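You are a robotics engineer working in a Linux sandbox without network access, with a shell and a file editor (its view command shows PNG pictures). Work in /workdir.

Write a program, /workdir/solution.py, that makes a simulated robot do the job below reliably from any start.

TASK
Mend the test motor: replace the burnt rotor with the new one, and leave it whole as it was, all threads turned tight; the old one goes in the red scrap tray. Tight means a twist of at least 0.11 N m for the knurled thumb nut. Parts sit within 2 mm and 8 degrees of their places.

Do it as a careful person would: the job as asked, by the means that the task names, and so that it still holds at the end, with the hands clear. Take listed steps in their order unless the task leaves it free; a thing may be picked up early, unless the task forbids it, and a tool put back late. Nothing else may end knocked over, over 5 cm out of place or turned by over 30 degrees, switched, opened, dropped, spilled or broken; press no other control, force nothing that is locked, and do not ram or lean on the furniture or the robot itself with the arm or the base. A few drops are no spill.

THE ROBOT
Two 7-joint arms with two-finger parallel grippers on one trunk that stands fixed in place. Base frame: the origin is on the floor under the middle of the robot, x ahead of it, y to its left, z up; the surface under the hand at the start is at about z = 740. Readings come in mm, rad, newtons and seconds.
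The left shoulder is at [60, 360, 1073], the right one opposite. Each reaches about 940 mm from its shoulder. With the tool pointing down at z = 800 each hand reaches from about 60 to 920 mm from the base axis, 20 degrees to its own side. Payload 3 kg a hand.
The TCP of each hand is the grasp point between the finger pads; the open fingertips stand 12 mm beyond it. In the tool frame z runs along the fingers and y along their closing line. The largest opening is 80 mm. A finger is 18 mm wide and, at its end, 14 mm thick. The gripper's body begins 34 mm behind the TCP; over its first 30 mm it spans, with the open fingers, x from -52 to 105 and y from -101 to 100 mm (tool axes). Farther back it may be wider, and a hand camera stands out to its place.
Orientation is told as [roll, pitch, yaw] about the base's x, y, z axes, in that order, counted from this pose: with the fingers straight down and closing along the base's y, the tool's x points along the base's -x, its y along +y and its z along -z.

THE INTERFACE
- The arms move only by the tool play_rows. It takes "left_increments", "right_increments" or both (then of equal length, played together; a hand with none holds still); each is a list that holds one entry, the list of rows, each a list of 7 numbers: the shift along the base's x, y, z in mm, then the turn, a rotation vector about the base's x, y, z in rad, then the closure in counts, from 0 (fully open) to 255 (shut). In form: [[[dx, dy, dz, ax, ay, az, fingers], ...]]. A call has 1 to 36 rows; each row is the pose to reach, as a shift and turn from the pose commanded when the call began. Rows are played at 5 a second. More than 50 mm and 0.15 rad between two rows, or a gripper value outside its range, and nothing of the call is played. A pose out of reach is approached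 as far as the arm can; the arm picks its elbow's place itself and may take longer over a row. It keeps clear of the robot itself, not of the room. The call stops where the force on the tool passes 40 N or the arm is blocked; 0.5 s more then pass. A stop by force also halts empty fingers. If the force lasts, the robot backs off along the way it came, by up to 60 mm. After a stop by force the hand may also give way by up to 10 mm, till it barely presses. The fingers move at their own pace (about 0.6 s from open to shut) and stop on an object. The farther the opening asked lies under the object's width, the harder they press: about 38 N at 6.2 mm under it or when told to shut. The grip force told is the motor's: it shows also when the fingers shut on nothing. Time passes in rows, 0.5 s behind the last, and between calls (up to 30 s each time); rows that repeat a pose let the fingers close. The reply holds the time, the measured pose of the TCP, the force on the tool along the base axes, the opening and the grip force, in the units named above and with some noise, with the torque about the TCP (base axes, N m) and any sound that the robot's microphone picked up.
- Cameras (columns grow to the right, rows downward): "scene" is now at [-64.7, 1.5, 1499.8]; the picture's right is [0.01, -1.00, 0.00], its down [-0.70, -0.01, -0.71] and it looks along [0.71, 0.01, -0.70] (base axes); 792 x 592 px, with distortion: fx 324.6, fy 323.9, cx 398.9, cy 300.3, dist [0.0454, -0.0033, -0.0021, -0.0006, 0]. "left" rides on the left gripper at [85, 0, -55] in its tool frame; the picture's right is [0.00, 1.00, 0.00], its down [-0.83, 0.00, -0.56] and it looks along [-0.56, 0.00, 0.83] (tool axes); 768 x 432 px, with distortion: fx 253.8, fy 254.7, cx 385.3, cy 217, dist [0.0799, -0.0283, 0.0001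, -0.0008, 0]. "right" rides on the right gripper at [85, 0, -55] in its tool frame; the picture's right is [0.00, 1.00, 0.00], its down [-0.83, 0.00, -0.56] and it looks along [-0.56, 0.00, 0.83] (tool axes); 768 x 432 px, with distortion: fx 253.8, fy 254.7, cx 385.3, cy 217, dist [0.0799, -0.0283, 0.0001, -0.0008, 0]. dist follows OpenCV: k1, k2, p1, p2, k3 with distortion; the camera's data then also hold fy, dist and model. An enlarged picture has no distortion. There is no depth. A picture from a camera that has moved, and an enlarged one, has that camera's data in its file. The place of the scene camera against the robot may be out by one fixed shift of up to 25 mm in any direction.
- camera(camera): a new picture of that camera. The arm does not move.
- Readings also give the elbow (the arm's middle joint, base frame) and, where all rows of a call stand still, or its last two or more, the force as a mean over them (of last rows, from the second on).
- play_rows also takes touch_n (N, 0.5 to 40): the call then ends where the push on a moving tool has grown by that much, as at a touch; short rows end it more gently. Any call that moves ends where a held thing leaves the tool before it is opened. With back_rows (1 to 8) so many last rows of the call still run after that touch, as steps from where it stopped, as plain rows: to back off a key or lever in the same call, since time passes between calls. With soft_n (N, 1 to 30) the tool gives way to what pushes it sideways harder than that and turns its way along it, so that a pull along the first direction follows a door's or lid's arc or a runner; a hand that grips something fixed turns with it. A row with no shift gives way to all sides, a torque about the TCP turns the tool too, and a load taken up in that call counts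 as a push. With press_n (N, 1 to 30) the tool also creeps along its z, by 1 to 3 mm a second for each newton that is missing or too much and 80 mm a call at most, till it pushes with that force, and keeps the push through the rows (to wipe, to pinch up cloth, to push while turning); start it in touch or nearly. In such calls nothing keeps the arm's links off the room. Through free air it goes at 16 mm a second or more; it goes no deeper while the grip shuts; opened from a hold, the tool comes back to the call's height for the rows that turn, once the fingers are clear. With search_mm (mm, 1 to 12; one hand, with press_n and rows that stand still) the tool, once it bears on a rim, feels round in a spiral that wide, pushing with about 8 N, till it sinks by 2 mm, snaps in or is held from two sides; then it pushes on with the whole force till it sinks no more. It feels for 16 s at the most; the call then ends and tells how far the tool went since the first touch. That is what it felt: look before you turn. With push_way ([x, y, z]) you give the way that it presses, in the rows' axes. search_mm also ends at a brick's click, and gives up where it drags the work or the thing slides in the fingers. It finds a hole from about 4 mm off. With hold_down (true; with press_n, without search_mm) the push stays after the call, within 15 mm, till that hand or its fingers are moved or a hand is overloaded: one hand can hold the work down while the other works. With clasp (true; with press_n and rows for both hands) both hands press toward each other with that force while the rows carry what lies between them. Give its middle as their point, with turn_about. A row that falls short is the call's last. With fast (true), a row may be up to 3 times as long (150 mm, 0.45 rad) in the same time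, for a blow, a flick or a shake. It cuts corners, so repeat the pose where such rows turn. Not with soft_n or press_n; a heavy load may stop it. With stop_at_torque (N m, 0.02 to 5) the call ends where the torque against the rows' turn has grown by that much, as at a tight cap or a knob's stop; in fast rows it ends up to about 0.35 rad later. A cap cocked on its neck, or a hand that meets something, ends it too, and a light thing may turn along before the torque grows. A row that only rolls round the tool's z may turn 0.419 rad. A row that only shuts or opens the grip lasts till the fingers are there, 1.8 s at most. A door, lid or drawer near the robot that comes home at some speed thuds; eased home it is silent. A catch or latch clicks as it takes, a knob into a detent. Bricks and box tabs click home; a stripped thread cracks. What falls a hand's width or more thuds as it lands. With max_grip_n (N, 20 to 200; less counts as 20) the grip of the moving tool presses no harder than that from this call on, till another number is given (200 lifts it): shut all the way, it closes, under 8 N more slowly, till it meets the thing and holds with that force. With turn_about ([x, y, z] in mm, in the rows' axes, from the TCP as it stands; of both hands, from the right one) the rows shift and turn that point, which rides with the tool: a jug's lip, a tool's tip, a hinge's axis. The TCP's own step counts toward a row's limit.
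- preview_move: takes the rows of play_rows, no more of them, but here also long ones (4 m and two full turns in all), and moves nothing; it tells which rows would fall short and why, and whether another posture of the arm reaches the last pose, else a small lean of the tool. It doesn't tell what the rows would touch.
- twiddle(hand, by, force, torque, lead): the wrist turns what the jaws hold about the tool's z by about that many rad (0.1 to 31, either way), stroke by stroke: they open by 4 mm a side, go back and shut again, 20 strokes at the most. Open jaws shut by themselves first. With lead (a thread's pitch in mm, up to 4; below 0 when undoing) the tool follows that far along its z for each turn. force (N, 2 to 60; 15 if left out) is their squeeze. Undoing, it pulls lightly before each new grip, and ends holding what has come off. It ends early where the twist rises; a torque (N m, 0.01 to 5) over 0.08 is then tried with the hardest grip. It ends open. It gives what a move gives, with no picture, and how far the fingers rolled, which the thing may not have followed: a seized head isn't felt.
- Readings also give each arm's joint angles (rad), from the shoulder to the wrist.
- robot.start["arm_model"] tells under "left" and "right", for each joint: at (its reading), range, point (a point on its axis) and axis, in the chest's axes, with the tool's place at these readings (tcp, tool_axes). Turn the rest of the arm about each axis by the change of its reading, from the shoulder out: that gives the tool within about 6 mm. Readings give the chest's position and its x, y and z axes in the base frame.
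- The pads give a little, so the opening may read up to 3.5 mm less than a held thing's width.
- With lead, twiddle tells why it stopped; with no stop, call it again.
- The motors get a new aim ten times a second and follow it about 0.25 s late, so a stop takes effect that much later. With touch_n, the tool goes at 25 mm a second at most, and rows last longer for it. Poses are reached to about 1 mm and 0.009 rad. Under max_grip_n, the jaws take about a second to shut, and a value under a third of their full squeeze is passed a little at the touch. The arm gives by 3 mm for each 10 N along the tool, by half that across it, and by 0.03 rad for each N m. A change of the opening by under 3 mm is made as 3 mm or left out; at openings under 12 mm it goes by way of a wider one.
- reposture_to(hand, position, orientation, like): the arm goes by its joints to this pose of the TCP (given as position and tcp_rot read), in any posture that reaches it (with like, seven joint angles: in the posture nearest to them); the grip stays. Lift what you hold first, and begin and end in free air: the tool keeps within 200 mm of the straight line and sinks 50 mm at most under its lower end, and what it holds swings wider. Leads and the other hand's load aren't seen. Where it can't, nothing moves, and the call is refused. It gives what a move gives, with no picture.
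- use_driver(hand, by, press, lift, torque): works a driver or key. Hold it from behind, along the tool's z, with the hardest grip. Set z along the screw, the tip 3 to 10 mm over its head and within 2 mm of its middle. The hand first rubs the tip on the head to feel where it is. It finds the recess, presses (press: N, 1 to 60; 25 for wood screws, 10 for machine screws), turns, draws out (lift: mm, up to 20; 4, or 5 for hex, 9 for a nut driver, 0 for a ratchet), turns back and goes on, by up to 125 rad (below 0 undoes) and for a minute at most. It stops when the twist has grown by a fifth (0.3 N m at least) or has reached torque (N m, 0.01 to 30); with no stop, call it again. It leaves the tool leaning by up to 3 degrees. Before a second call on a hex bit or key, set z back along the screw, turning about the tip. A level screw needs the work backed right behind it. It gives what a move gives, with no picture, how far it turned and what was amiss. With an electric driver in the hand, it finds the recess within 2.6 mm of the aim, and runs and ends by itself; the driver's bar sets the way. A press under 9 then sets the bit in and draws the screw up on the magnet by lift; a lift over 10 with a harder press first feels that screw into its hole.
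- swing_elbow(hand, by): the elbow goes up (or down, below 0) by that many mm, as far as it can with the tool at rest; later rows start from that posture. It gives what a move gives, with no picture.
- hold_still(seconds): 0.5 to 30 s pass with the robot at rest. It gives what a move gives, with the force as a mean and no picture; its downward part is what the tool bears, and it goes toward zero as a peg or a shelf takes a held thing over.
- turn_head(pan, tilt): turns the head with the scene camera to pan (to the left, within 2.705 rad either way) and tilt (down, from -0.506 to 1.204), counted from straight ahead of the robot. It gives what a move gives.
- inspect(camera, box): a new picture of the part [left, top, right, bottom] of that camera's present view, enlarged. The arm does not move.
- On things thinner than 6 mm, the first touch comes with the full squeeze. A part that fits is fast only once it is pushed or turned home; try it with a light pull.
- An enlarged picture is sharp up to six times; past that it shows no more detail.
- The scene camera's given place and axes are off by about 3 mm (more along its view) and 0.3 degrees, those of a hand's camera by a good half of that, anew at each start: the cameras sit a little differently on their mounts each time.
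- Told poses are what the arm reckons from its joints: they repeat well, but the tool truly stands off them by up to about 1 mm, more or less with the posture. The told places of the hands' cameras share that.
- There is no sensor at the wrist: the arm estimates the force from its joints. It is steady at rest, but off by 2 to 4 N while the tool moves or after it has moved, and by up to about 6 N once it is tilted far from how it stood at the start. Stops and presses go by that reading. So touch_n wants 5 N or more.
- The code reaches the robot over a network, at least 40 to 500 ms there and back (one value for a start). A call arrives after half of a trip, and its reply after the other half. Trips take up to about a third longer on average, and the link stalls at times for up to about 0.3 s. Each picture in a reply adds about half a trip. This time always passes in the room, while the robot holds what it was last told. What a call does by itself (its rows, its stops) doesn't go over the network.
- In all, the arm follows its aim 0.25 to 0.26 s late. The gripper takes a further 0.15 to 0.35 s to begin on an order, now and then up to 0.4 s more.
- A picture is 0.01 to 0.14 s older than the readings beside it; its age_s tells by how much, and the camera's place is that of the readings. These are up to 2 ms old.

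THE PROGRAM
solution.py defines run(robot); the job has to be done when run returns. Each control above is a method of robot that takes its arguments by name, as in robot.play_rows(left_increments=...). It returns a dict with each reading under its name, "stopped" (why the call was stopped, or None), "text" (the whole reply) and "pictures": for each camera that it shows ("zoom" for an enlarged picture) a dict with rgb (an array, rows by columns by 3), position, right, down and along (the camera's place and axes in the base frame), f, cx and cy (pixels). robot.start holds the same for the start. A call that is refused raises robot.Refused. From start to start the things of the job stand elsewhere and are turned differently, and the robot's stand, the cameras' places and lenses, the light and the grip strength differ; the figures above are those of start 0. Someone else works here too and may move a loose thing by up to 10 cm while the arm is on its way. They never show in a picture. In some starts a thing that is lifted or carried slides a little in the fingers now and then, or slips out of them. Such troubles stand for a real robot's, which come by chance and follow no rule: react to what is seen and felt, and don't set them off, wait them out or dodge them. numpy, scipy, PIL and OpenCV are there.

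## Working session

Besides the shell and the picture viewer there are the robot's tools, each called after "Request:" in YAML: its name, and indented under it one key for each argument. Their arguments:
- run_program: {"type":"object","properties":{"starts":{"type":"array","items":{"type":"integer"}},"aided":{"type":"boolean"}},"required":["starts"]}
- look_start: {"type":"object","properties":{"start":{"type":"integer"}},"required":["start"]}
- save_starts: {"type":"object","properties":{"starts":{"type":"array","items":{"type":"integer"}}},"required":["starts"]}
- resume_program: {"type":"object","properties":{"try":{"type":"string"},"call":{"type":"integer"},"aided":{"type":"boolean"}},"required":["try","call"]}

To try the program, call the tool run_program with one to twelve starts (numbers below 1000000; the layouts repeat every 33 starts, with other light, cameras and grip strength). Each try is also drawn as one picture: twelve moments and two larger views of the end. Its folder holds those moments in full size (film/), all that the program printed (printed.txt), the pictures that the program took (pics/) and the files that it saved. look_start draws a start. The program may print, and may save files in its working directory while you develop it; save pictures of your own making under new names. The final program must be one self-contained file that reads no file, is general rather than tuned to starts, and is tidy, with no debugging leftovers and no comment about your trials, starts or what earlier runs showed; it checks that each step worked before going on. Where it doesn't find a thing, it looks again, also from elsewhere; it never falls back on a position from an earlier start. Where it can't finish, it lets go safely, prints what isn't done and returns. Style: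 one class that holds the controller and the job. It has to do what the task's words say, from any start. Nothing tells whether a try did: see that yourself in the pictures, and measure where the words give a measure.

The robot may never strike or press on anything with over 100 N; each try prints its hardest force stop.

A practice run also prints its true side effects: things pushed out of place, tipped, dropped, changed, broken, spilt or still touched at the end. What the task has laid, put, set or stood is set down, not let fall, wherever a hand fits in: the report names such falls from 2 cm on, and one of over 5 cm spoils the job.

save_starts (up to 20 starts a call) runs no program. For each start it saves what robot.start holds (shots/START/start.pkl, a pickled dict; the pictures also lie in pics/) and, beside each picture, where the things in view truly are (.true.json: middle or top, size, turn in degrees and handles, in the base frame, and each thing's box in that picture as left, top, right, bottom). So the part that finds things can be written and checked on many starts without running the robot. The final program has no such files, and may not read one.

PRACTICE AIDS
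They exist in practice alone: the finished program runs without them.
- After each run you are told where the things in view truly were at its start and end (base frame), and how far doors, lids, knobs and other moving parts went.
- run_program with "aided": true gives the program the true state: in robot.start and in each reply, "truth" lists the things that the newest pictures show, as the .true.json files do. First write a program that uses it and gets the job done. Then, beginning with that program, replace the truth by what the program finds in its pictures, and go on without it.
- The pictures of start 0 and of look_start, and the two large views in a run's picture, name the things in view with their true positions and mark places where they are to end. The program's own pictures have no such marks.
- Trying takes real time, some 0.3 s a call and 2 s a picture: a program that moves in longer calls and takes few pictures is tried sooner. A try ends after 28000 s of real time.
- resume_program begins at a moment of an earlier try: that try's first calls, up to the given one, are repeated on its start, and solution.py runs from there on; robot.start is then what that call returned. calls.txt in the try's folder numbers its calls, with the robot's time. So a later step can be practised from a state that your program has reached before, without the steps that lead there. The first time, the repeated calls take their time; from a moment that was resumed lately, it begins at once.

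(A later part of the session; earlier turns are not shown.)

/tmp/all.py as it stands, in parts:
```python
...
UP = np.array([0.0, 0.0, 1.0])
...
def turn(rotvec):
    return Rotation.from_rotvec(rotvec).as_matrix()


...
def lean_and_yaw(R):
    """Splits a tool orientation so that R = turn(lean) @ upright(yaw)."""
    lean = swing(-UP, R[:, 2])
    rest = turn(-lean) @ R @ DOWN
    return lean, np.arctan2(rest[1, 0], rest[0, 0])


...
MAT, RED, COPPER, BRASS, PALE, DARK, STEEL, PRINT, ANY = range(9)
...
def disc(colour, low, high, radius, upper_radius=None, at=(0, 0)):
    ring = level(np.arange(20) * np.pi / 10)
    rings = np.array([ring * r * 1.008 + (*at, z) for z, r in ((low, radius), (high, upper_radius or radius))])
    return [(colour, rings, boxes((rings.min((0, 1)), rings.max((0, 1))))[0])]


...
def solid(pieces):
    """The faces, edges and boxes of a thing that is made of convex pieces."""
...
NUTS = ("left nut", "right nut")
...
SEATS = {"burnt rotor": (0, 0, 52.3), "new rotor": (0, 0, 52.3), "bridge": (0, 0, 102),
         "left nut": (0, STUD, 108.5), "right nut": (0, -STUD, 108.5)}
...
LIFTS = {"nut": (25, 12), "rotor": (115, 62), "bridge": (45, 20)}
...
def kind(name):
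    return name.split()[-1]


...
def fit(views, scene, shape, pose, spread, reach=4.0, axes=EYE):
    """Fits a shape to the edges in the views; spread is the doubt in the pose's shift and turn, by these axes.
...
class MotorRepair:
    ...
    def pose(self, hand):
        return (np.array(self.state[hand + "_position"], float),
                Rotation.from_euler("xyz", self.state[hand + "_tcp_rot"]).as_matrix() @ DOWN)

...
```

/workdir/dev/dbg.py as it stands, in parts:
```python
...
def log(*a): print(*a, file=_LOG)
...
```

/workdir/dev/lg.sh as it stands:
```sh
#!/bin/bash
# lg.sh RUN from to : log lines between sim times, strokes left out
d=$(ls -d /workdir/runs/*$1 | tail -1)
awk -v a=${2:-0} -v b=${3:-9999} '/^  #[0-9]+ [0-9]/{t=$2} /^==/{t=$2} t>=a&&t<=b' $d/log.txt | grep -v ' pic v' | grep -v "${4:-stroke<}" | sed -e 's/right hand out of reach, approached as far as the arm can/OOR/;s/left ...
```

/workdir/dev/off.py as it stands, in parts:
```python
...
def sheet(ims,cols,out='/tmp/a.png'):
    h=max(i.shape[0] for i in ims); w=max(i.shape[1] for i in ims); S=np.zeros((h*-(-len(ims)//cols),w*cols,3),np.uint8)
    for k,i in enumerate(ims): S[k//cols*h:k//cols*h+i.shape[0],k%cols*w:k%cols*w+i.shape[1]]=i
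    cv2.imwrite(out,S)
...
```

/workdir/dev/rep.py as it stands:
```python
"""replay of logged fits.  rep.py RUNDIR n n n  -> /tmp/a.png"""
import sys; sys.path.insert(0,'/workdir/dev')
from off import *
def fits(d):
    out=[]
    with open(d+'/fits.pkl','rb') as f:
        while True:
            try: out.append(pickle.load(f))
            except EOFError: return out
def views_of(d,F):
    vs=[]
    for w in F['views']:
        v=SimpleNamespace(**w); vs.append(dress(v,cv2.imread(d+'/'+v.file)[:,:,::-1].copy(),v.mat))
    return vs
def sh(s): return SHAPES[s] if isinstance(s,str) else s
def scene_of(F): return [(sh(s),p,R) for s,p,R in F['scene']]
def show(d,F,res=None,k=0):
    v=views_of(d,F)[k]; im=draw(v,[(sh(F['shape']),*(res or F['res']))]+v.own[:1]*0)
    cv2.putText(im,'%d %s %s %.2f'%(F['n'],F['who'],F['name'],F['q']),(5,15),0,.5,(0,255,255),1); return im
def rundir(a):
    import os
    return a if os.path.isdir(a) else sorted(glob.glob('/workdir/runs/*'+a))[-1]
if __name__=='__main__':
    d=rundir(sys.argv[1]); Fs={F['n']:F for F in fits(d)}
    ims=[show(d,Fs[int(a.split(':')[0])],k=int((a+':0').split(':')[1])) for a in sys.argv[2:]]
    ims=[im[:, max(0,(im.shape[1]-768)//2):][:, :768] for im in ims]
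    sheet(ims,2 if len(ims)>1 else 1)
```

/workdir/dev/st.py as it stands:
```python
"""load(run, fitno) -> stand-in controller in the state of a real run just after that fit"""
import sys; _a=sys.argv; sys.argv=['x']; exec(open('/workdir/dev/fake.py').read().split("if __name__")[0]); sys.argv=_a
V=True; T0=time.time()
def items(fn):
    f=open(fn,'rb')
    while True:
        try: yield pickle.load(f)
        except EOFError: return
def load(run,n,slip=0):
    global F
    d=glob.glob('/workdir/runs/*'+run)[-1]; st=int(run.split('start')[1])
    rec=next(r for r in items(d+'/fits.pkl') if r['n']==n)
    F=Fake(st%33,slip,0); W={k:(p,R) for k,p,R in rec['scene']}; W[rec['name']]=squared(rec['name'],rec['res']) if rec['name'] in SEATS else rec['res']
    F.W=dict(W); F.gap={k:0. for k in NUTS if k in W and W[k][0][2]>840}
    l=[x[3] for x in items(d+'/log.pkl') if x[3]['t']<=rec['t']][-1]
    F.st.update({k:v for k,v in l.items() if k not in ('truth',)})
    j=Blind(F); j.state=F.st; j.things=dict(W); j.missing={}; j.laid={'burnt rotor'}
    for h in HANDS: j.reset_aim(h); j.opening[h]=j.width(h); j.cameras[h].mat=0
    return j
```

```bash
cd /workdir/dev; W=225 ./lg.sh 028_start46 700 771 zzz | grep -v 'spot '; W=215 ./lg.sh 028_start46 794 830 | grep 'spot ' | sort -k5 -r | head -2;  python rep.py 028_start46 173 174 176 >/dev/null
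```

```text
 #279 700.6 travel<pick r swing_elbow [718.0,-40.1,911.5] [0.0,0.007,-2.445] F [-1.6,0.6,-2.6] w 26.6 0.1 0.435 -3.208 ['OOR: row 1']
 #280 703.6 travel<pick r 10 [810.3,-239.9,806.1] [0.004,0.002,-2.883] F [-0.4,0.1,-0.1] w 29.6 0.0 0.298 -3.1 
 fit194 look right nut q 0.59 at [ 810.7 -240. 748.5] z [-0. -0. 1.] moved [0.3 0. 0.8] [ 0. -0. 0.07] ERR [ 0.7 -1. 2.5] tilt 0
 #282 705.4 pick<pick r 1 [810.9,-240.2,786.4] [0.004,0.002,-2.883] F [-0.7,0.7,-1.1] w 29.6 0.1 0.293 -3.1 
 #283 707.5 feel<pick r 6 [810.7,-239.9,757.3] [-0.005,0.002,-2.883] F [-2.5,0.7,0.8] w 29.6 0.0 0.291 -3.103 
 #284 708.9 jaws<shut r 1 [810.7,-240.0,757.1] [-0.005,0.002,-2.883] F [-2.4,1.0,0.9] w 16.8 49.8 0.291 -3.103 
 #285 710.5 pick<pick r 4 [810.9,-239.8,786.8] [-0.005,0.002,-2.883] F [0.0,0.0,0.4] w 16.8 49.6 0.265 -3.121 
 #286 713.8 travel<start_thread r 12 [717.6,-106.0,882.1] [0.0,-0.002,-2.526] F [-1.0,1.9,-0.4] w 16.8 50.2 0.41 -3.201 
 #287 714.9 line_up<start_thread r 1 [717.7,-106.3,881.9] [0.0,-0.002,-2.526] F [-0.9,1.8,-0.4] w 16.8 49.6 0.41 -3.201 
 fit195 see_load right nut q 0.93 at [ 717.6 -106.7 872.1] z [0.01 0.01 1. ] moved [ 0.2 0.2 -0.9] [-0.01 0.01 -0. ] ERR [ 0.6 -0.7 0.1] tilt 1
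 fit196 see_motor motor q 0.49 at [717.6 -71.6 740.1] z [-0. 0. 1.] moved [-0.4 1.5 0.1] [-0. -0. -0.] ERR [-2.4 -1.6 0.1] tilt 0
 #289 716.7 line_up<start_thread r 2 [716.7,-105.0,870.4] [0.0,-0.002,-2.526] F [-0.9,-0.3,-0.1] w 16.8 50.0 0.407 -3.194 
 fit197 see_load right nut q 0.88 at [ 716.2 -105.2 860.4] z [0.01 0.01 1. ] moved [-0.1 -0. -0. ] [-0. 0. -0.] ERR [ 0.2 -0.2 0.4] tilt 1
 fit198 see_motor motor q 0.41 at [717.2 -71.3 740. ] z [-0. 0. 1.] moved [-0.5 0.3 0. ] [-0. -0. -0.02] ERR [-2.8 -1.3 0. ] tilt 0
 #291 718.4 line_up<start_thread r 1 [715.8,-104.8,870.4] [0.0,-0.002,-2.526] F [-1.0,-0.2,0.4] w 16.8 49.5 0.407 -3.192 
 #292 721.2 press<start_thread r 10 [716.1,-104.6,864.2] [0.002,0.002,-2.525] F [-1.7,-0.4,5.9] w 16.8 50.1 0.403 -3.189 
 #293 726.5 twist<start_thread r 17 [716.5,-104.3,864.4] [0.005,0.0,-1.445] F [-1.6,0.5,5.9] w 16.8 49.6 -0.471 1.588 
 #294 727.5 start_thread<screw_on r 1 [715.9,-104.3,864.4] [0.003,0.0,-1.443] F [-1.0,0.4,4.4] w 16.8 50.3 -0.471 1.588 
 #295 728.9 jaws<release r 1 [715.6,-104.4,863.1] [0.001,0.0,-1.443] F [-2.0,0.1,1.1] w 26.8 0.0 -0.469 1.587 
 #296 730.5 release<start_thread r 4 [715.6,-104.9,914.4] [0.003,0.0,-1.443] F [-1.2,0.2,-1.0] w 26.8 0.0 -0.496 1.607 
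 #297 732.0 travel<straddle r swing_elbow [715.7,-104.8,914.1] [0.003,-0.002,-1.443] F [-1.1,-0.3,-0.1] w 26.8 0.1 -0.337 1.676 ['OOR: row 1']
 #298 737.1 travel<straddle r 21 [715.8,-104.4,908.8] [-0.004,0.0,1.431] F [-2.1,0.2,0.5] w 26.8 0.1 0.183 -0.981 
 #299 741.4 travel<straddle r 17 [715.3,-103.5,904.8] [0.0,0.0,-2.526] F [-0.6,0.6,0.1] w 26.8 0.1 0.593 -3.128 
 fit199 see_motor motor q 0.55 at [717.9 -71.1 739.9] z [0. 0. 1.] moved [ 0.7 0.2 -0.1] [-0. 0. 0.01] ERR [-2.1 -1.1 -0.1] tilt 0
 fit200 look right nut q 0.66 at [ 716.8 -104.2 855.8] z [-0. 0. 1.] moved [-0.1 -0.1 3.1] [-0. -0. 0.] ERR [1.8 0.8 3.8] tilt 18
 #301 743.1 straddle<screw_on r 1 [716.7,-104.2,877.2] [0.0,0.0,-2.531] F [-1.1,-0.5,1.1] w 26.8 0.1 0.572 -3.114 
 #302 745.2 feel<straddle r 6 [716.8,-104.3,860.6] [0.0,0.0,-2.531] F [-1.0,-0.7,0.3] w 26.8 0.0 0.56 -3.107 
 #303 749.9 twist<stroke r 17 [717.0,-104.2,860.9] [-0.002,-0.004,-1.447] F [-0.7,0.1,3.2] w 16.6 50.0 -0.368 1.641 
 #304 751.7 stroke<stroke r 3 [716.9,-104.2,860.4] [0.0,-0.003,-1.445] F [0.1,0.9,0.7] w 26.8 0.0 -0.368 1.639 
 #305 755.5 stroke<stroke r 15 [716.8,-104.6,860.8] [0.004,0.001,-2.527] F [-1.1,-0.6,-0.9] w 26.8 0.0 0.562 -3.107 
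 twist 0.01 after 5.2 sum 10.4
 #306 760.2 twist<stroke r 17 [717.0,-104.8,861.0] [0.0,0.002,-1.449] F [-1.3,1.4,2.5] w 16.8 49.7 -0.389 1.627 
 #307 762.0 stroke<stroke r 3 [717.0,-103.9,859.9] [0.0,0.002,-1.449] F [-1.2,1.2,1.0] w 26.8 0.2 -0.387 1.627 
 #308 765.9 stroke<stroke r 15 [716.7,-104.1,860.4] [0.002,-0.004,-2.525] F [-1.9,1.2,-0.6] w 26.8 0.1 0.545 -3.117 
 twist -0.06 after 5.2 sum 15.6
 #309 770.6 twist<stroke r 17 [717.0,-104.3,859.9] [0.0,0.0,-1.445] F [-1.8,-0.2,0.8] w 0.0 38.6 -0.38 1.63 
 fit220 spot right nut q 0.73 at [ 758.9 -141.5 746.6] z [-0. 0. 1.] moved [1.4 0.4 0. ] [-0. -0. -0.] ERR [-0.1 -0.5 -2.4] tilt 90
 fit219 spot right nut q 0.66 at [ 757.4 -141.9 747.7] z [0.61 0.07 0.79] moved [-0.4 0.7 0.4] [-0. 0.01 0. ] ERR [-1.6 -0.9 -1.3] tilt 90
```

View /tmp/a.png

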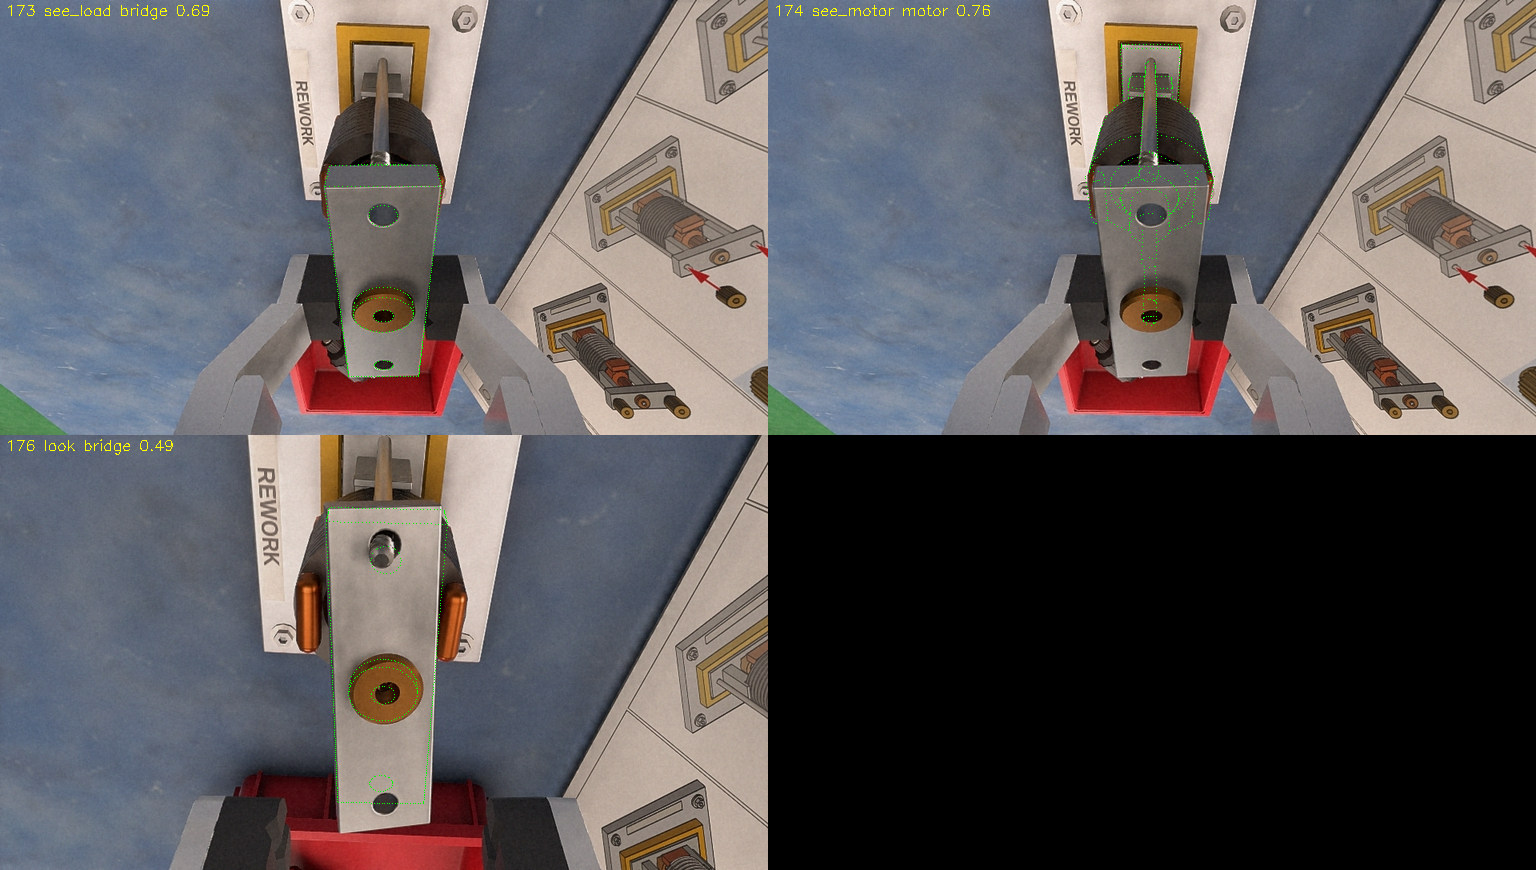

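```bash
cd /workdir/dev; cat > merr.py <<'E'
import sys,glob,pickle,numpy as np
exec(open('/workdir/dev/st.py').read())
np.set_printoptions(precision=1,suppress=True)
for run in _a[1:]:
  for d in sorted(glob.glob('/workdir/runs/'+run)):
    print(d[-11:],[l.strip() for l in open(d+'/log.txt') if 'mount' in l])
    for r in items(d+'/fits.pkl'):
        if r['who'] in('see_motor','see_load') and r['truth'] and r['q']>.3:
            v=r['views'][0]; c=r['res'][0]+r['res'][1][:,2]*{'rotor':6.1,'bridge':-14.5,'nut':0,'motor':58}[kind(r['name'])]
            print('  ',r['n'],v['hand'][0],r['name'][:9].ljust(9),'q%.2f'%r['q'],'yaw %4.0f'%np.degrees(lean_and_yaw(v['tool'][1])[1]),'z %.0f'%v['tool'][0][2],'ERR',c-r['truth']['centre'],'tilt',r['truth']['tilt'],'myyaw %.1f'%np.degrees(np.arctan2(r['res'][1][1,0],r['res'][1][0,0])) if r['name'] in('motor','bridge') else '',r['truth']['yaw']-90 if r['name'] in('motor','bridge') else '')
E
python merr.py 028_start46
```

```text
028_start46 ['mount left [0.2  0.58 1.26]', 'mount right [-1.99  0.75  0.65]']
   45 r motor     q0.76 yaw  -78 z 906 ERR [ 0.3 -0.8 -0.3] tilt 0 myyaw -0.1 0.0
   47 r left nut  q0.34 yaw -180 z 785 ERR [-0.5 -1.1  0.8] tilt 0  
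   49 r motor     q0.82 yaw  -83 z 905 ERR [ 0.8 -0.5 -0.3] tilt 0 myyaw -0.2 0.0
   53 r motor     q0.78 yaw   90 z 891 ERR [-0.5 -0.3 -0.2] tilt 0 myyaw 0.1 0.0
   77 r motor     q0.74 yaw   90 z 891 ERR [-0.6 -0.2 -0.4] tilt 0 myyaw 0.2 0.0
   79 r bridge    q0.59 yaw   90 z 802 ERR [-1.   0.8 -0.2] tilt 0 myyaw -0.2 0.0
   81 r motor     q0.52 yaw   90 z 872 ERR [-1.   0.1 -0.3] tilt 0 myyaw 0.7 0.0
   84 r burnt rot q0.74 yaw  -47 z 817 ERR [0.5 0.  0.5] tilt 61  
   161 r new rotor q0.66 yaw  120 z 789 ERR [-0.9  1.  -0.3] tilt 93  
   164 r new rotor q0.76 yaw   91 z 951 ERR [-0.5  0.1 -0.1] tilt 1  
   165 r motor     q0.70 yaw   91 z 951 ERR [-0.7 -0.3 -0.3] tilt 0 myyaw 0.6 0.0
   166 r new rotor q0.75 yaw   91 z 898 ERR [-0.9 -0.3 -0.2] tilt 1  
   167 r motor     q0.53 yaw   91 z 898 ERR [-0.8  0.1 -0.3] tilt 0 myyaw 0.8 0.0
   168 r motor     q0.54 yaw   91 z 865 ERR [-1.9  0.1 -0.1] tilt 0 myyaw 1.7 0.0
   171 r bridge    q0.75 yaw   91 z 886 ERR [-0.7  0.5 -0.9] tilt 2 myyaw 1.4 1.0
   172 r motor     q0.73 yaw   91 z 886 ERR [-2.3  1.  -0.1] tilt 0 myyaw 1.9 0.0
   173 r bridge    q0.69 yaw   92 z 860 ERR [-0.9  0.4 -1. ] tilt 2 myyaw 2.0 2.0
   174 r motor     q0.76 yaw   92 z 860 ERR [-2.2  1.5 -0.1] tilt 0 myyaw 2.0 0.0
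   175 r motor     q0.63 yaw   93 z 895 ERR [-1.9  1.  -0.2] tilt 0 myyaw 1.8 0.0
   177 r motor     q0.63 yaw   92 z 895 ERR [-2.   0.7 -0.3] tilt 0 myyaw 1.8 0.0
   179 r bridge    q0.64 yaw   91 z 886 ERR [-1.8  1.9 -1.1] tilt 14 myyaw 2.0 2.0
   180 r motor     q0.74 yaw   91 z 886 ERR [-1.8  0.7 -0.1] tilt 0 myyaw 1.7 0.0
   181 r bridge    q0.68 yaw   91 z 860 ERR [-2.6  0.6 -1.2] tilt 8 myyaw 1.5 2.0
   182 r motor     q0.73 yaw   91 z 860 ERR [-1.7  1.3 -0.1] tilt 0 myyaw 1.6 0.0
   183 r motor     q0.71 yaw   90 z 882 ERR [-1.2  0.4 -0.3] tilt 0 myyaw 0.6 0.0
   186 r left nut  q0.76 yaw -140 z 881 ERR [-0.2 -0.6  0.6] tilt 0  
   187 r motor     q0.57 yaw -140 z 881 ERR [-1.3 -0.8  0.1] tilt 0 myyaw 0.3 0.0
   188 r left nut  q0.76 yaw -140 z 870 ERR [0.  0.1 0.2] tilt 0  
   189 r motor     q0.50 yaw -140 z 870 ERR [-1.3 -1.4  0.1] tilt 0 myyaw 0.2 0.0
   190 r motor     q0.55 yaw -140 z 905 ERR [-2.1 -1.6  0.3] tilt 0 myyaw -0.7 0.0
   192 r motor     q0.44 yaw -140 z 911 ERR [-2.  -3.   0.2] tilt 0 myyaw -1.2 0.0
   195 r right nut q0.93 yaw -145 z 882 ERR [ 0.6 -0.7  0.1] tilt 1  
   196 r motor     q0.49 yaw -145 z 882 ERR [-2.4 -1.6  0.1] tilt 0 myyaw -1.4 0.0
   197 r right nut q0.88 yaw -145 z 870 ERR [ 0.2 -0.2  0.4] tilt 1  
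   198 r motor     q0.41 yaw -145 z 870 ERR [-2.8 -1.3  0. ] tilt 0 myyaw -2.3 0.0
   199 r motor     q0.55 yaw -145 z 905 ERR [-2.1 -1.1 -0.1] tilt 0 myyaw -1.7 0.0
   201 r motor     q0.55 yaw -145 z 906 ERR [-1.9 -1.1  0.2] tilt 0 myyaw -1.3 0.0
   245 r right nut q0.77 yaw   -0 z 786 ERR [-0.8 -0.4  0.4] tilt 90  
   248 r right nut q0.70 yaw  -60 z 786 ERR [-0.1 -0.6  1.1] tilt 18  
   251 r right nut q0.90 yaw -145 z 882 ERR [ 0.4 -0.7  0.4] tilt 0  
   252 r motor     q0.50 yaw -145 z 882 ERR [-2.1 -1.   0.2] tilt 0 myyaw -1.9 0.0
   253 r right nut q0.89 yaw -145 z 870 ERR [0.2 0.1 0.7] tilt 1  
   254 r motor     q0.49 yaw -145 z 870 ERR [-2.6 -1.1 -0. ] tilt 0 myyaw -2.4 0.0
   255 r motor     q0.56 yaw -145 z 906 ERR [-2.2 -0.3  0. ] tilt 0 myyaw -1.5 0.0
   257 r motor     q0.63 yaw -145 z 910 ERR [-1.2 -1.2  0.3] tilt 0 myyaw -0.5 0.0
```

```bash
cd /workdir/dev; python rep.py 028_start46 196 198 168 172 >/dev/null; cat rep.py
```

```text
"""replay of logged fits.  rep.py RUNDIR n n n  -> /tmp/a.png"""
import sys; sys.path.insert(0,'/workdir/dev')
from off import *
def fits(d):
    out=[]
    with open(d+'/fits.pkl','rb') as f:
        while True:
            try: out.append(pickle.load(f))
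            except EOFError: return out
def views_of(d,F):
    vs=[]
    for w in F['views']:
        v=SimpleNamespace(**w); vs.append(dress(v,cv2.imread(d+'/'+v.file)[:,:,::-1].copy(),v.mat))
    return vs
def sh(s): return SHAPES[s] if isinstance(s,str) else s
def scene_of(F): return [(sh(s),p,R) for s,p,R in F['scene']]
def show(d,F,res=None,k=0):
    v=views_of(d,F)[k]; im=draw(v,[(sh(F['shape']),*(res or F['res']))]+v.own[:1]*0)
    cv2.putText(im,'%d %s %s %.2f'%(F['n'],F['who'],F['name'],F['q']),(5,15),0,.5,(0,255,255),1); return im
def rundir(a):
    import os
    return a if os.path.isdir(a) else sorted(glob.glob('/workdir/runs/*'+a))[-1]
if __name__=='__main__':
    d=rundir(sys.argv[1]); Fs={F['n']:F for F in fits(d)}
    ims=[show(d,Fs[int(a.split(':')[0])],k=int((a+':0').split(':')[1])) for a in sys.argv[2:]]
    ims=[im[:, max(0,(im.shape[1]-768)//2):][:, :768] for im in ims]
    sheet(ims,2 if len(ims)>1 else 1)
```

View /tmp/a.png

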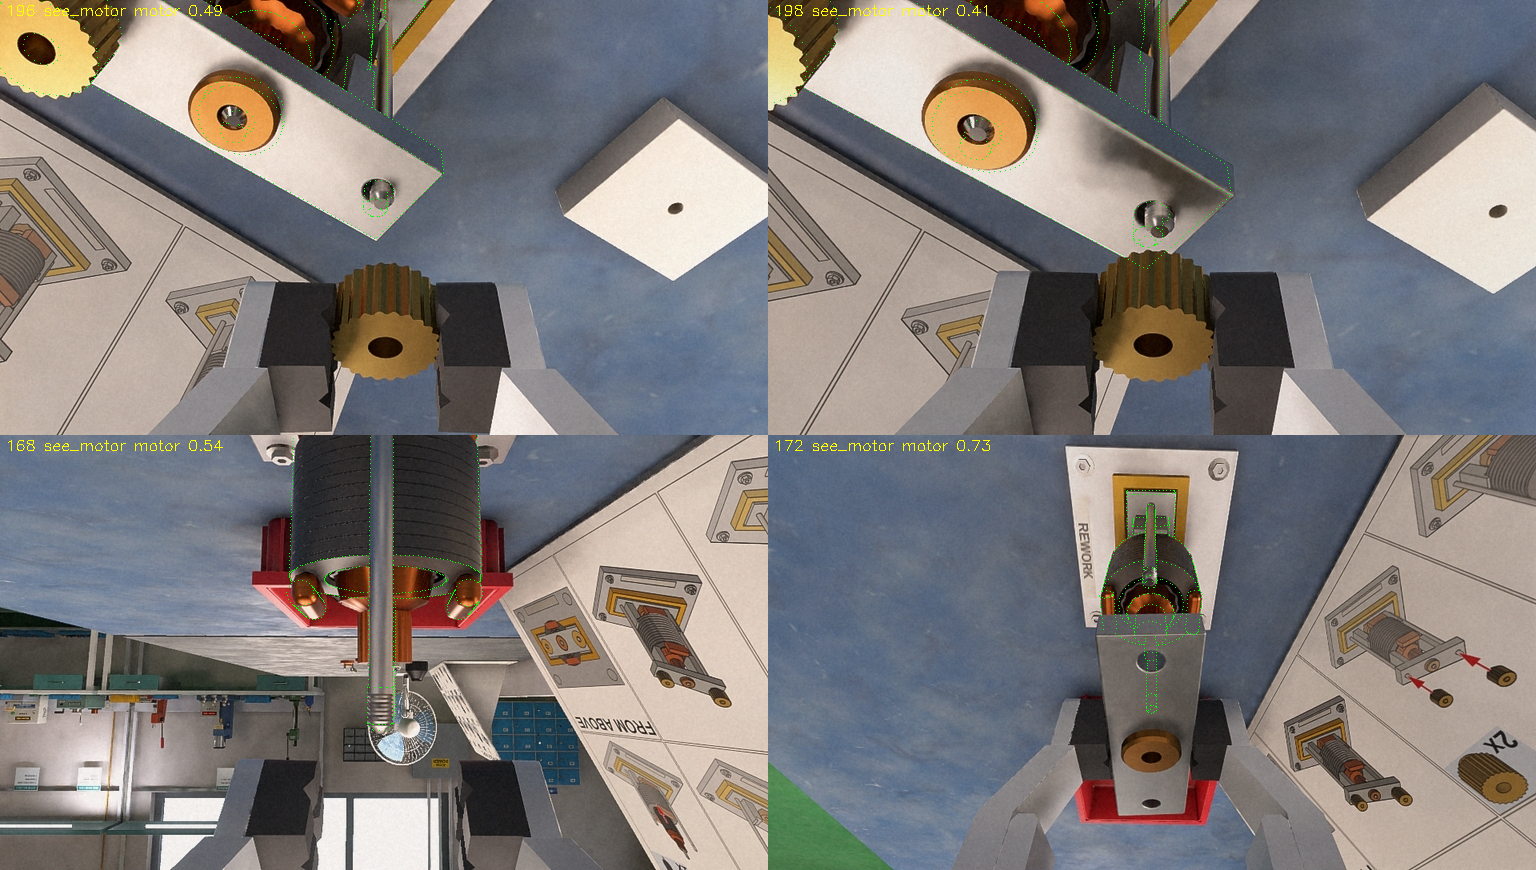

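```bash
cd /workdir/dev; cat off.py | head -40; cat > lu.py <<'E'
"""collect the last line-up fits of all runs"""
from rep import *
import pickle
out=[]
for no in sys.argv[1:]:
  for d in sorted(glob.glob('/workdir/runs/%s_start*'%no)):
    Fs=fits(d)
    for a,b in zip(Fs,Fs[1:]):
        if a['who']=='see_load' and b['who']=='see_motor' and a['views'][0]['file']==b['views'][0]['file'] and a['truth'] and b['truth']:
            out.append((d,a,b))
pickle.dump(out,open('/tmp/lu.pkl','wb')); print(len(out))
E
python lu.py 026 027 028; cat > lu2.py <<'E'
from rep import *
import pickle
L=pickle.load(open('/tmp/lu.pkl','rb')); E={}
def relerr(a,b,pose):
    k=kind(a['name']); c=a['res'][0]+a['res'][1][:,2]*{'rotor':6.1,'bridge':-14.5,'nut':0}[k]
    T=(np.array(b['truth']['centre'],float),turn(UP*np.radians(b['truth']['yaw']-90)))
    pts=[np.array(SEATS[a['name']],float)] if k!='bridge' else [np.array(SEATS[n],float) for n in NUTS]
    es=[(pose[0]+pose[1]@s-T[0]-T[1]@s-(c-a['truth']['centre']))[:2] for s in pts]
    return max(es,key=np.linalg.norm)
if __name__=='__main__':
  for d,a,b in L:
    k=kind(a['name']); low=a['res'][0][2]-740-SEATS[a['name']][2]<sum(LIFTS[k])/2
    e=relerr(a,b,b['res']); E.setdefault((k,low),[]).append(e)
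    if low and np.linalg.norm(e)>1.7: print(d[-11:],b['n'],k,e.round(1),round(b['q'],2))
  for k,v in E.items(): n=np.linalg.norm(v,axis=1); print(k,len(v),np.mean(v,0).round(2),'rms %.2f'%np.sqrt((n**2).mean()),'max %.1f'%n.max())
E
python lu2.py
```

```text
"""offline helpers"""
import sys,glob,numpy as np,cv2,pickle,time
sys.path.insert(0,'/workdir/dev'); import viz
src=''.join(open(f).read() for f in sorted(glob.glob('/workdir/dev/src/*.py')))
open('/tmp/all.py','w').write(src); exec(compile(src,'/tmp/all.py','exec'))
np.set_printoptions(precision=2,suppress=True,linewidth=200)
STARTS=[0,2,5,9,10,13,14,20,21,25,29,31]
def dress(v,rgb,mat=None):
    v.raw=rgb; v.rgb=cv2.GaussianBlur(rgb.astype(np.float32),(0,0),0.8); v.mat=mat_tones(v) if mat is None else mat; v.shares=colour_shares(v.rgb,v.mat); return v
def draw(view,scene,up=1,col=(0,255,0),im=None):
    if im is None: im=cv2.resize(view.raw[:,:,::-1],None,fx=up,fy=up,interpolation=cv2.INTER_CUBIC)
    for sh,p,R in scene:
        if sh.radius>1000: continue
        P,_=outline(view,sh,p,R,np.linalg.norm(p-view.place)/view.focal[0]*3/up)
        px,d=project(view,P); ok=(d>5)&(px>0).all(1)&(px<view.size).all(1); P,px,d=P[ok],px[ok],d[ok]
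        if not len(P): continue
        dd,_,_=cast(view.place,(P-view.place)/d[:,None],scene)
        for u,v in ((px[dd>d-.3]+.5)*up-.5).round().astype(int):
            if v<im.shape[0] and u<im.shape[1]: im[v,u]=col
    return im
def sheet(ims,cols,out='/tmp/a.png'):
    h=max(i.shape[0] for i in ims); w=max(i.shape[1] for i in ims); S=np.zeros((h*-(-len(ims)//cols),w*cols,3),np.uint8)
    for k,i in enumerate(ims): S[k//cols*h:k//cols*h+i.shape[0],k%cols*w:k%cols*w+i.shape[1]]=i
    cv2.imwrite(out,S)
def pose_of(last,h): return np.array(last[h+'_position']),Rotation.from_euler('xyz',last[h+'_tcp_rot']).as_matrix()@DOWN
226
026_start10 89 nut [1.6 1.3] 0.82
026_start10 98 nut [1.1 2.5] 0.65
026_start12 98 nut [-3.9 -0.5] 0.55
026_start14 122 rotor [-0.8 -2.3] 0.64
026_start14 145 nut [1.6 2.8] 0.62
026_start15 131 nut [0.4 1.8] 0.83
026_start15 140 nut [0.9 2.6] 0.51
026_start16 156 nut [-2.5  0.2] 0.52
/026_start2 169 nut [-1.7 -0.9] 0.68
/026_start8 133 nut [0.6 2.4] 0.81
/026_start8 142 nut [0.9 1.6] 0.63
/026_start9 275 bridge [-3.3 -0.5] 0.57
/026_start9 336 nut [-3.8 -1.5] 0.5
027_start19 125 nut [-0.2  2. ] 0.9
027_start19 134 nut [-0.1  3.2] 0.67
027_start24 212 bridge [2.2 0.9] 0.69
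027_start26 124 nut [-2.6 -1.9] 0.43
027_start30 139 nut [-2.4 -0.3] 0.5
027_start32 129 bridge [-2.2  0.8] 0.69
027_start32 136 nut [-1.   1.5] 0.81
027_start32 145 nut [-1.8  0.3] 0.54
/027_start5 137 nut [0.5 3.1] 0.66
/027_start9 120 bridge [3.5 0.3] 0.74
/027_start9 128 bridge [1.6 0.7] 0.74
028_start13 190 rotor [-0.3  2.2] 0.58
028_start18 92 nut [1.5 1.8] 0.82
028_start18 101 nut [1.7 4. ] 0.66
028_start22 113 nut [-0.6  2.1] 0.84
028_start24 81 bridge [2.1 0.9] 0.73
028_start24 130 nut [2.5 3.1] 0.76
028_start24 139 nut [0.1 2. ] 0.54
028_start28 134 nut [-2.4 -0.4] 0.65
028_start46 174 bridge [-2.4  1.1] 0.76
028_start46 182 bridge [1.7 0.7] 0.73
028_start46 189 nut [-1.5 -1.6] 0.5
028_start46 198 nut [-4.4 -1. ] 0.41
028_start46 254 nut [-4.1 -1.1] 0.49
028_start55 92 nut [0.5 1.9] 0.88
028_start55 101 nut [0.6 3.1] 0.58
028_start57 213 nut [0.2 2.6] 0.62
('rotor', np.False_) 29 [-0.34  0.11] rms 1.28 max 3.4
('rotor', np.True_) 29 [-0.08  0.27] rms 1.06 max 2.4
('bridge', np.False_) 30 [-0.05 -0.21] rms 1.32 max 3.0
('bridge', np.True_) 30 [0.   0.32] rms 1.57 max 3.5
('nut', np.False_) 54 [-0.52  0.47] rms 2.04 max 4.1
('nut', np.True_) 54 [-0.44  0.56] rms 2.25 max 4.5
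```

```bash
cd /workdir/dev; cat > lu3.py <<'E'
from rep import *
import pickle
L=pickle.load(open('/tmp/lu.pkl','rb')); ims=[]
for s in sys.argv[1:]:
    r,n=s.split(':'); d,a,b=next(x for x in L if x[0].endswith(r) and x[2]['n']==int(n)); ims.append(show(d,b)[:,:768])
sheet(ims,2)
E
python lu3.py 028_start18:101 028_start24:130 027_start19:134 026_start12:98
```

```text
(no output)
```

View /tmp/a.png

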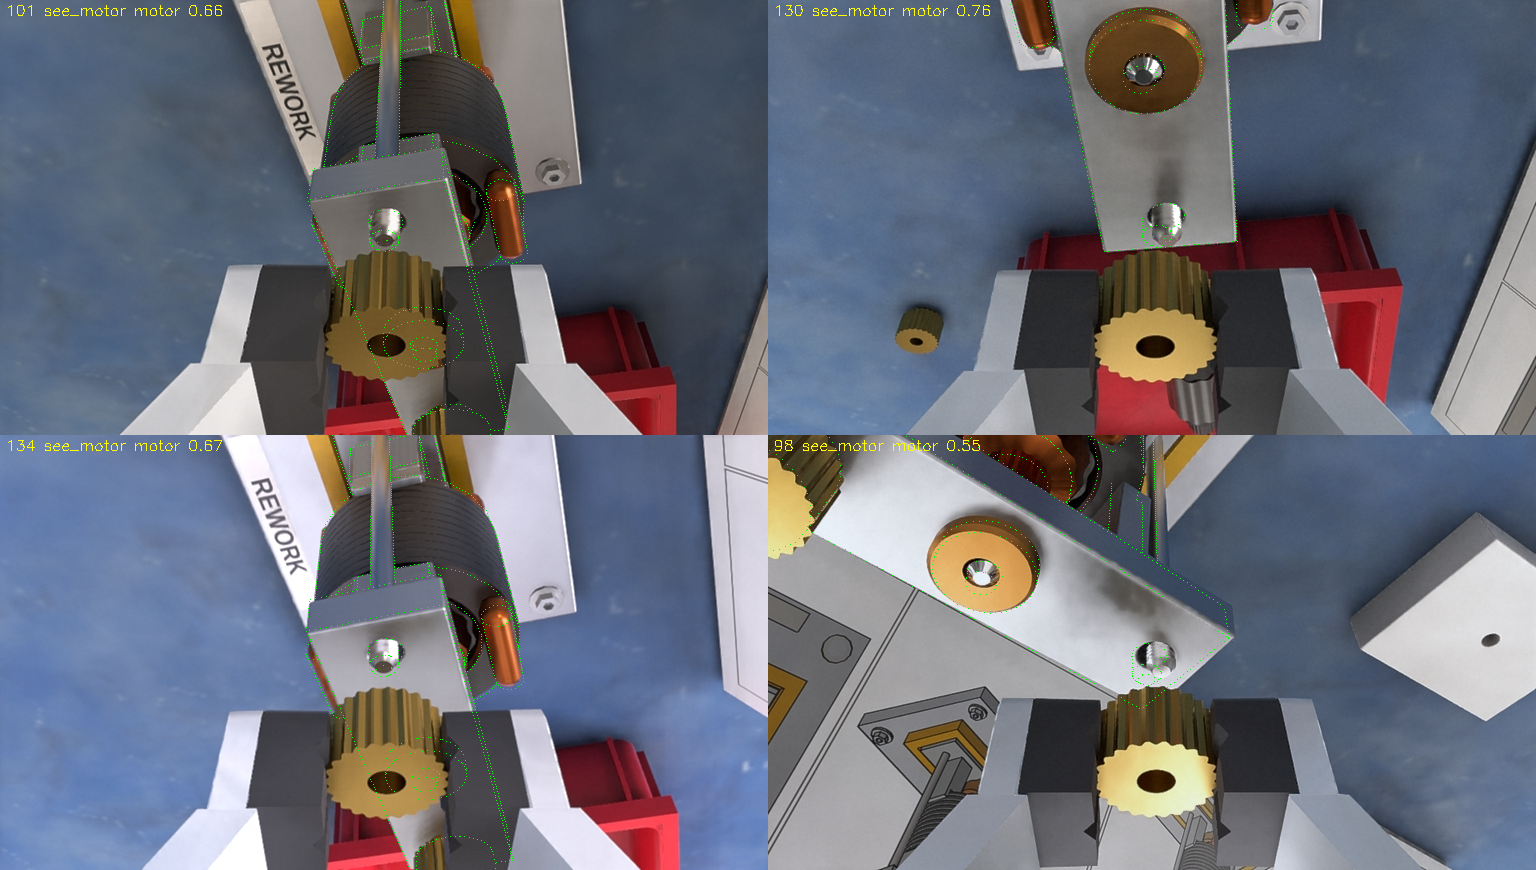

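```bash
cd /workdir/dev; cat > lu4.py <<'E'
from lu2 import *
np.set_printoptions(precision=1,suppress=True)
for d,a,b in L:
    k=kind(a['name']); low=a['res'][0][2]-740-SEATS[a['name']][2]<sum(LIFTS[k])/2
    if k=='nut' and low and '028' in d:
        v=a['views'][0]; R=v['tool'][1]; tool=v['tool']
        T=(np.array(b['truth']['centre'],float)-UP*58,turn(UP*np.radians(b['truth']['yaw']-90))); s=np.array(SEATS[a['name']],float)
        me=b['res'][0]+b['res'][1]@s-T[0]-T[1]@s; le=a['res'][0]-a['truth']['centre']
        print(d[-7:],b['n'],v['hand'][0],a['name'][0],'yaw%5.0f'%np.degrees(lean_and_yaw(R)[1]),'tool-frame: motor',R.T@me,'load',R.T@le,'load at',R.T@(a['res'][0]-tool[0]),'true',R.T@(a['truth']['centre']-tool[0]))
E
python lu4.py
```

```text
start13 204 r l yaw -140 tool-frame: motor [-0.2 -0.7 -0.3] load [ 0.2 -0.5 -1.8] load at [ 0.3 -0.1  9.6] true [ 0.   0.4 11.4]
start13 258 r r yaw -145 tool-frame: motor [-0.7  0.2  0.4] load [-0.6  0.  -0.9] load at [ 0.7 -0.1  8.6] true [ 1.3 -0.1  9.5]
start18 92 l l yaw   81 tool-frame: motor [-0.5 -0.5 -0.2] load [ 1.5  0.7 -1.5] load at [-0.5  0.1  9. ] true [-2.  -0.6 10.6]
start18 101 l r yaw   77 tool-frame: motor [-2.9 -0.5  0. ] load [ 1.3  0.2 -1.2] load at [-1.   0.1  9.3] true [-2.3 -0.1 10.5]
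start22 113 l l yaw   84 tool-frame: motor [-1.3  1.1 -0. ] load [ 0.8  0.3 -1.2] load at [0.4 0.1 9.3] true [-0.3 -0.2 10.5]
start24 130 l l yaw   84 tool-frame: motor [-1.3 -2.6 -0.2] load [ 2.  -0.5 -1.3] load at [0.3 0.  8.9] true [-1.7  0.5 10.2]
start24 139 l r yaw   79 tool-frame: motor [-0.2 -0.7  0. ] load [ 1.8 -1.1 -2. ] load at [ 0.4  0.  15. ] true [-1.5  1.1 17. ]
start27 120 r l yaw -140 tool-frame: motor [ 1.4 -0.3  0.2] load [ 2.4 -0.4 -0.4] load at [-1.4 -0.   9.7] true [-3.8  0.4 10.1]
start27 129 r r yaw -145 tool-frame: motor [ 0.4 -0.7  0.1] load [ 1.  -0.3 -0.8] load at [-1.3 -0.   9.1] true [-2.2  0.2  9.9]
start28 125 r l yaw -140 tool-frame: motor [-1.1 -1.4  0.1] load [ 0.1 -0.8 -0.8] load at [ 0.1 -0.1  9.8] true [ 0.   0.8 10.6]
start28 134 r r yaw -144 tool-frame: motor [-2.  -1.8  0.4] load [ 0.2 -0.8 -0.7] load at [-0.2 -0.1  9.9] true [-0.4  0.7 10.6]
start42 125 r l yaw -140 tool-frame: motor [ 1.5 -0.1 -0.1] load [ 0.5 -1.1 -0.4] load at [-1.  -0.   8.5] true [-1.5  1.1  8.9]
start42 134 r r yaw -144 tool-frame: motor [ 0.4 -0.8  0.1] load [ 0.2 -0.9 -0.5] load at [-0.9 -0.   9.4] true [-1.2  0.9  9.9]
start46 189 r l yaw -140 tool-frame: motor [-2.   0.2 -0.1] load [ 0.1 -0.1 -0.2] load at [ 0.  -0.   9.1] true [-0.1  0.   9.3]
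start46 198 r r yaw -145 tool-frame: motor [-4.1 -1.4 -0. ] load [ 0.1  0.3 -0.4] load at [ 0.2 -0.1  9.5] true [ 0.1 -0.4  9.9]
start46 254 r r yaw -145 tool-frame: motor [-3.8 -1.4 -0. ] load [ 0.2  0.1 -0.7] load at [-0.5 -0.1  9.7] true [-0.7 -0.1 10.4]
start55 92 l l yaw   84 tool-frame: motor [ 0.3  0.9 -0.6] load [ 2.2  1.2 -1.8] load at [0.3 0.1 9.3] true [-1.9 -1.1 11.1]
start55 101 l r yaw   78 tool-frame: motor [-1.4  0.5  0.1] load [ 1.7  0.5 -1.6] load at [-0.9  0.   9.1] true [-2.6 -0.4 10.7]
start57 204 l l yaw   83 tool-frame: motor [-0.6  1.2 -0.3] load [ 0.6  1.  -1.7] load at [1.1 0.1 8.5] true [ 0.5 -0.9 10.2]
start57 213 l r yaw   79 tool-frame: motor [-2.6  0.5 -0.3] load [-0.1  0.2 -1.1] load at [-0.6  0.1  9.4] true [-0.6 -0.1 10.6]
```

```bash
cd /workdir/dev; cat > lu5.py <<'E'
from lu2 import *
np.set_printoptions(precision=2,suppress=True)
def nutshape(r,h=6.5): return solid(disc(BRASS, -3.5, h, r) + disc(BRASS, -6.5, -3.5, 5.5) + disc(ANY, -6.55, h+.05, 2.8))
res={}
for d,a,b in L:
    k=kind(a['name']); v=views_of(d,a)[0]; R=v.tool[1]; off={'rotor':6.1,'bridge':-14.5,'nut':0}[k]
    def rec(tag,pose): res.setdefault((k,tag),[]).append(R.T@(pose[0]+pose[1][:,2]*off-a['truth']['centre']))
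    rec('logged',a['res']); rec('guess',a['pose'])
    if k=='nut':
        for r in (8.85,9.0): rec(r,fit([v],scene_of(a),nutshape(r),a['pose'],a['spread'],6,R)[0])
for k,v in res.items(): print(k,len(v),'mean',np.mean(v,0),'sd',np.std(v,0))
E
OMP_NUM_THREADS=1 python lu5.py
```

```text
('rotor', 'logged') 58 mean [-0.08 -0.06 -0.17] sd [0.7  0.56 0.61]
('rotor', 'guess') 58 mean [-0.08 -0.08  0.03] sd [0.99 0.6  0.97]
('bridge', 'logged') 60 mean [-0.5   0.11  0.09] sd [0.79 0.67 0.49]
('bridge', 'guess') 60 mean [-0.4   0.09  0.37] sd [1.03 0.66 0.99]
('nut', 'logged') 108 mean [ 0.99  0.02 -1.16] sd [0.76 0.73 0.52]
('nut', 'guess') 108 mean [ 1.2   0.01 -1.6 ] sd [1.01 0.72 0.86]
('nut', 8.85) 108 mean [ 0.56  0.02 -0.83] sd [0.78 0.73 0.52]
('nut', 9.0) 108 mean [ 0.15  0.01 -0.53] sd [0.8  0.73 0.52]
```

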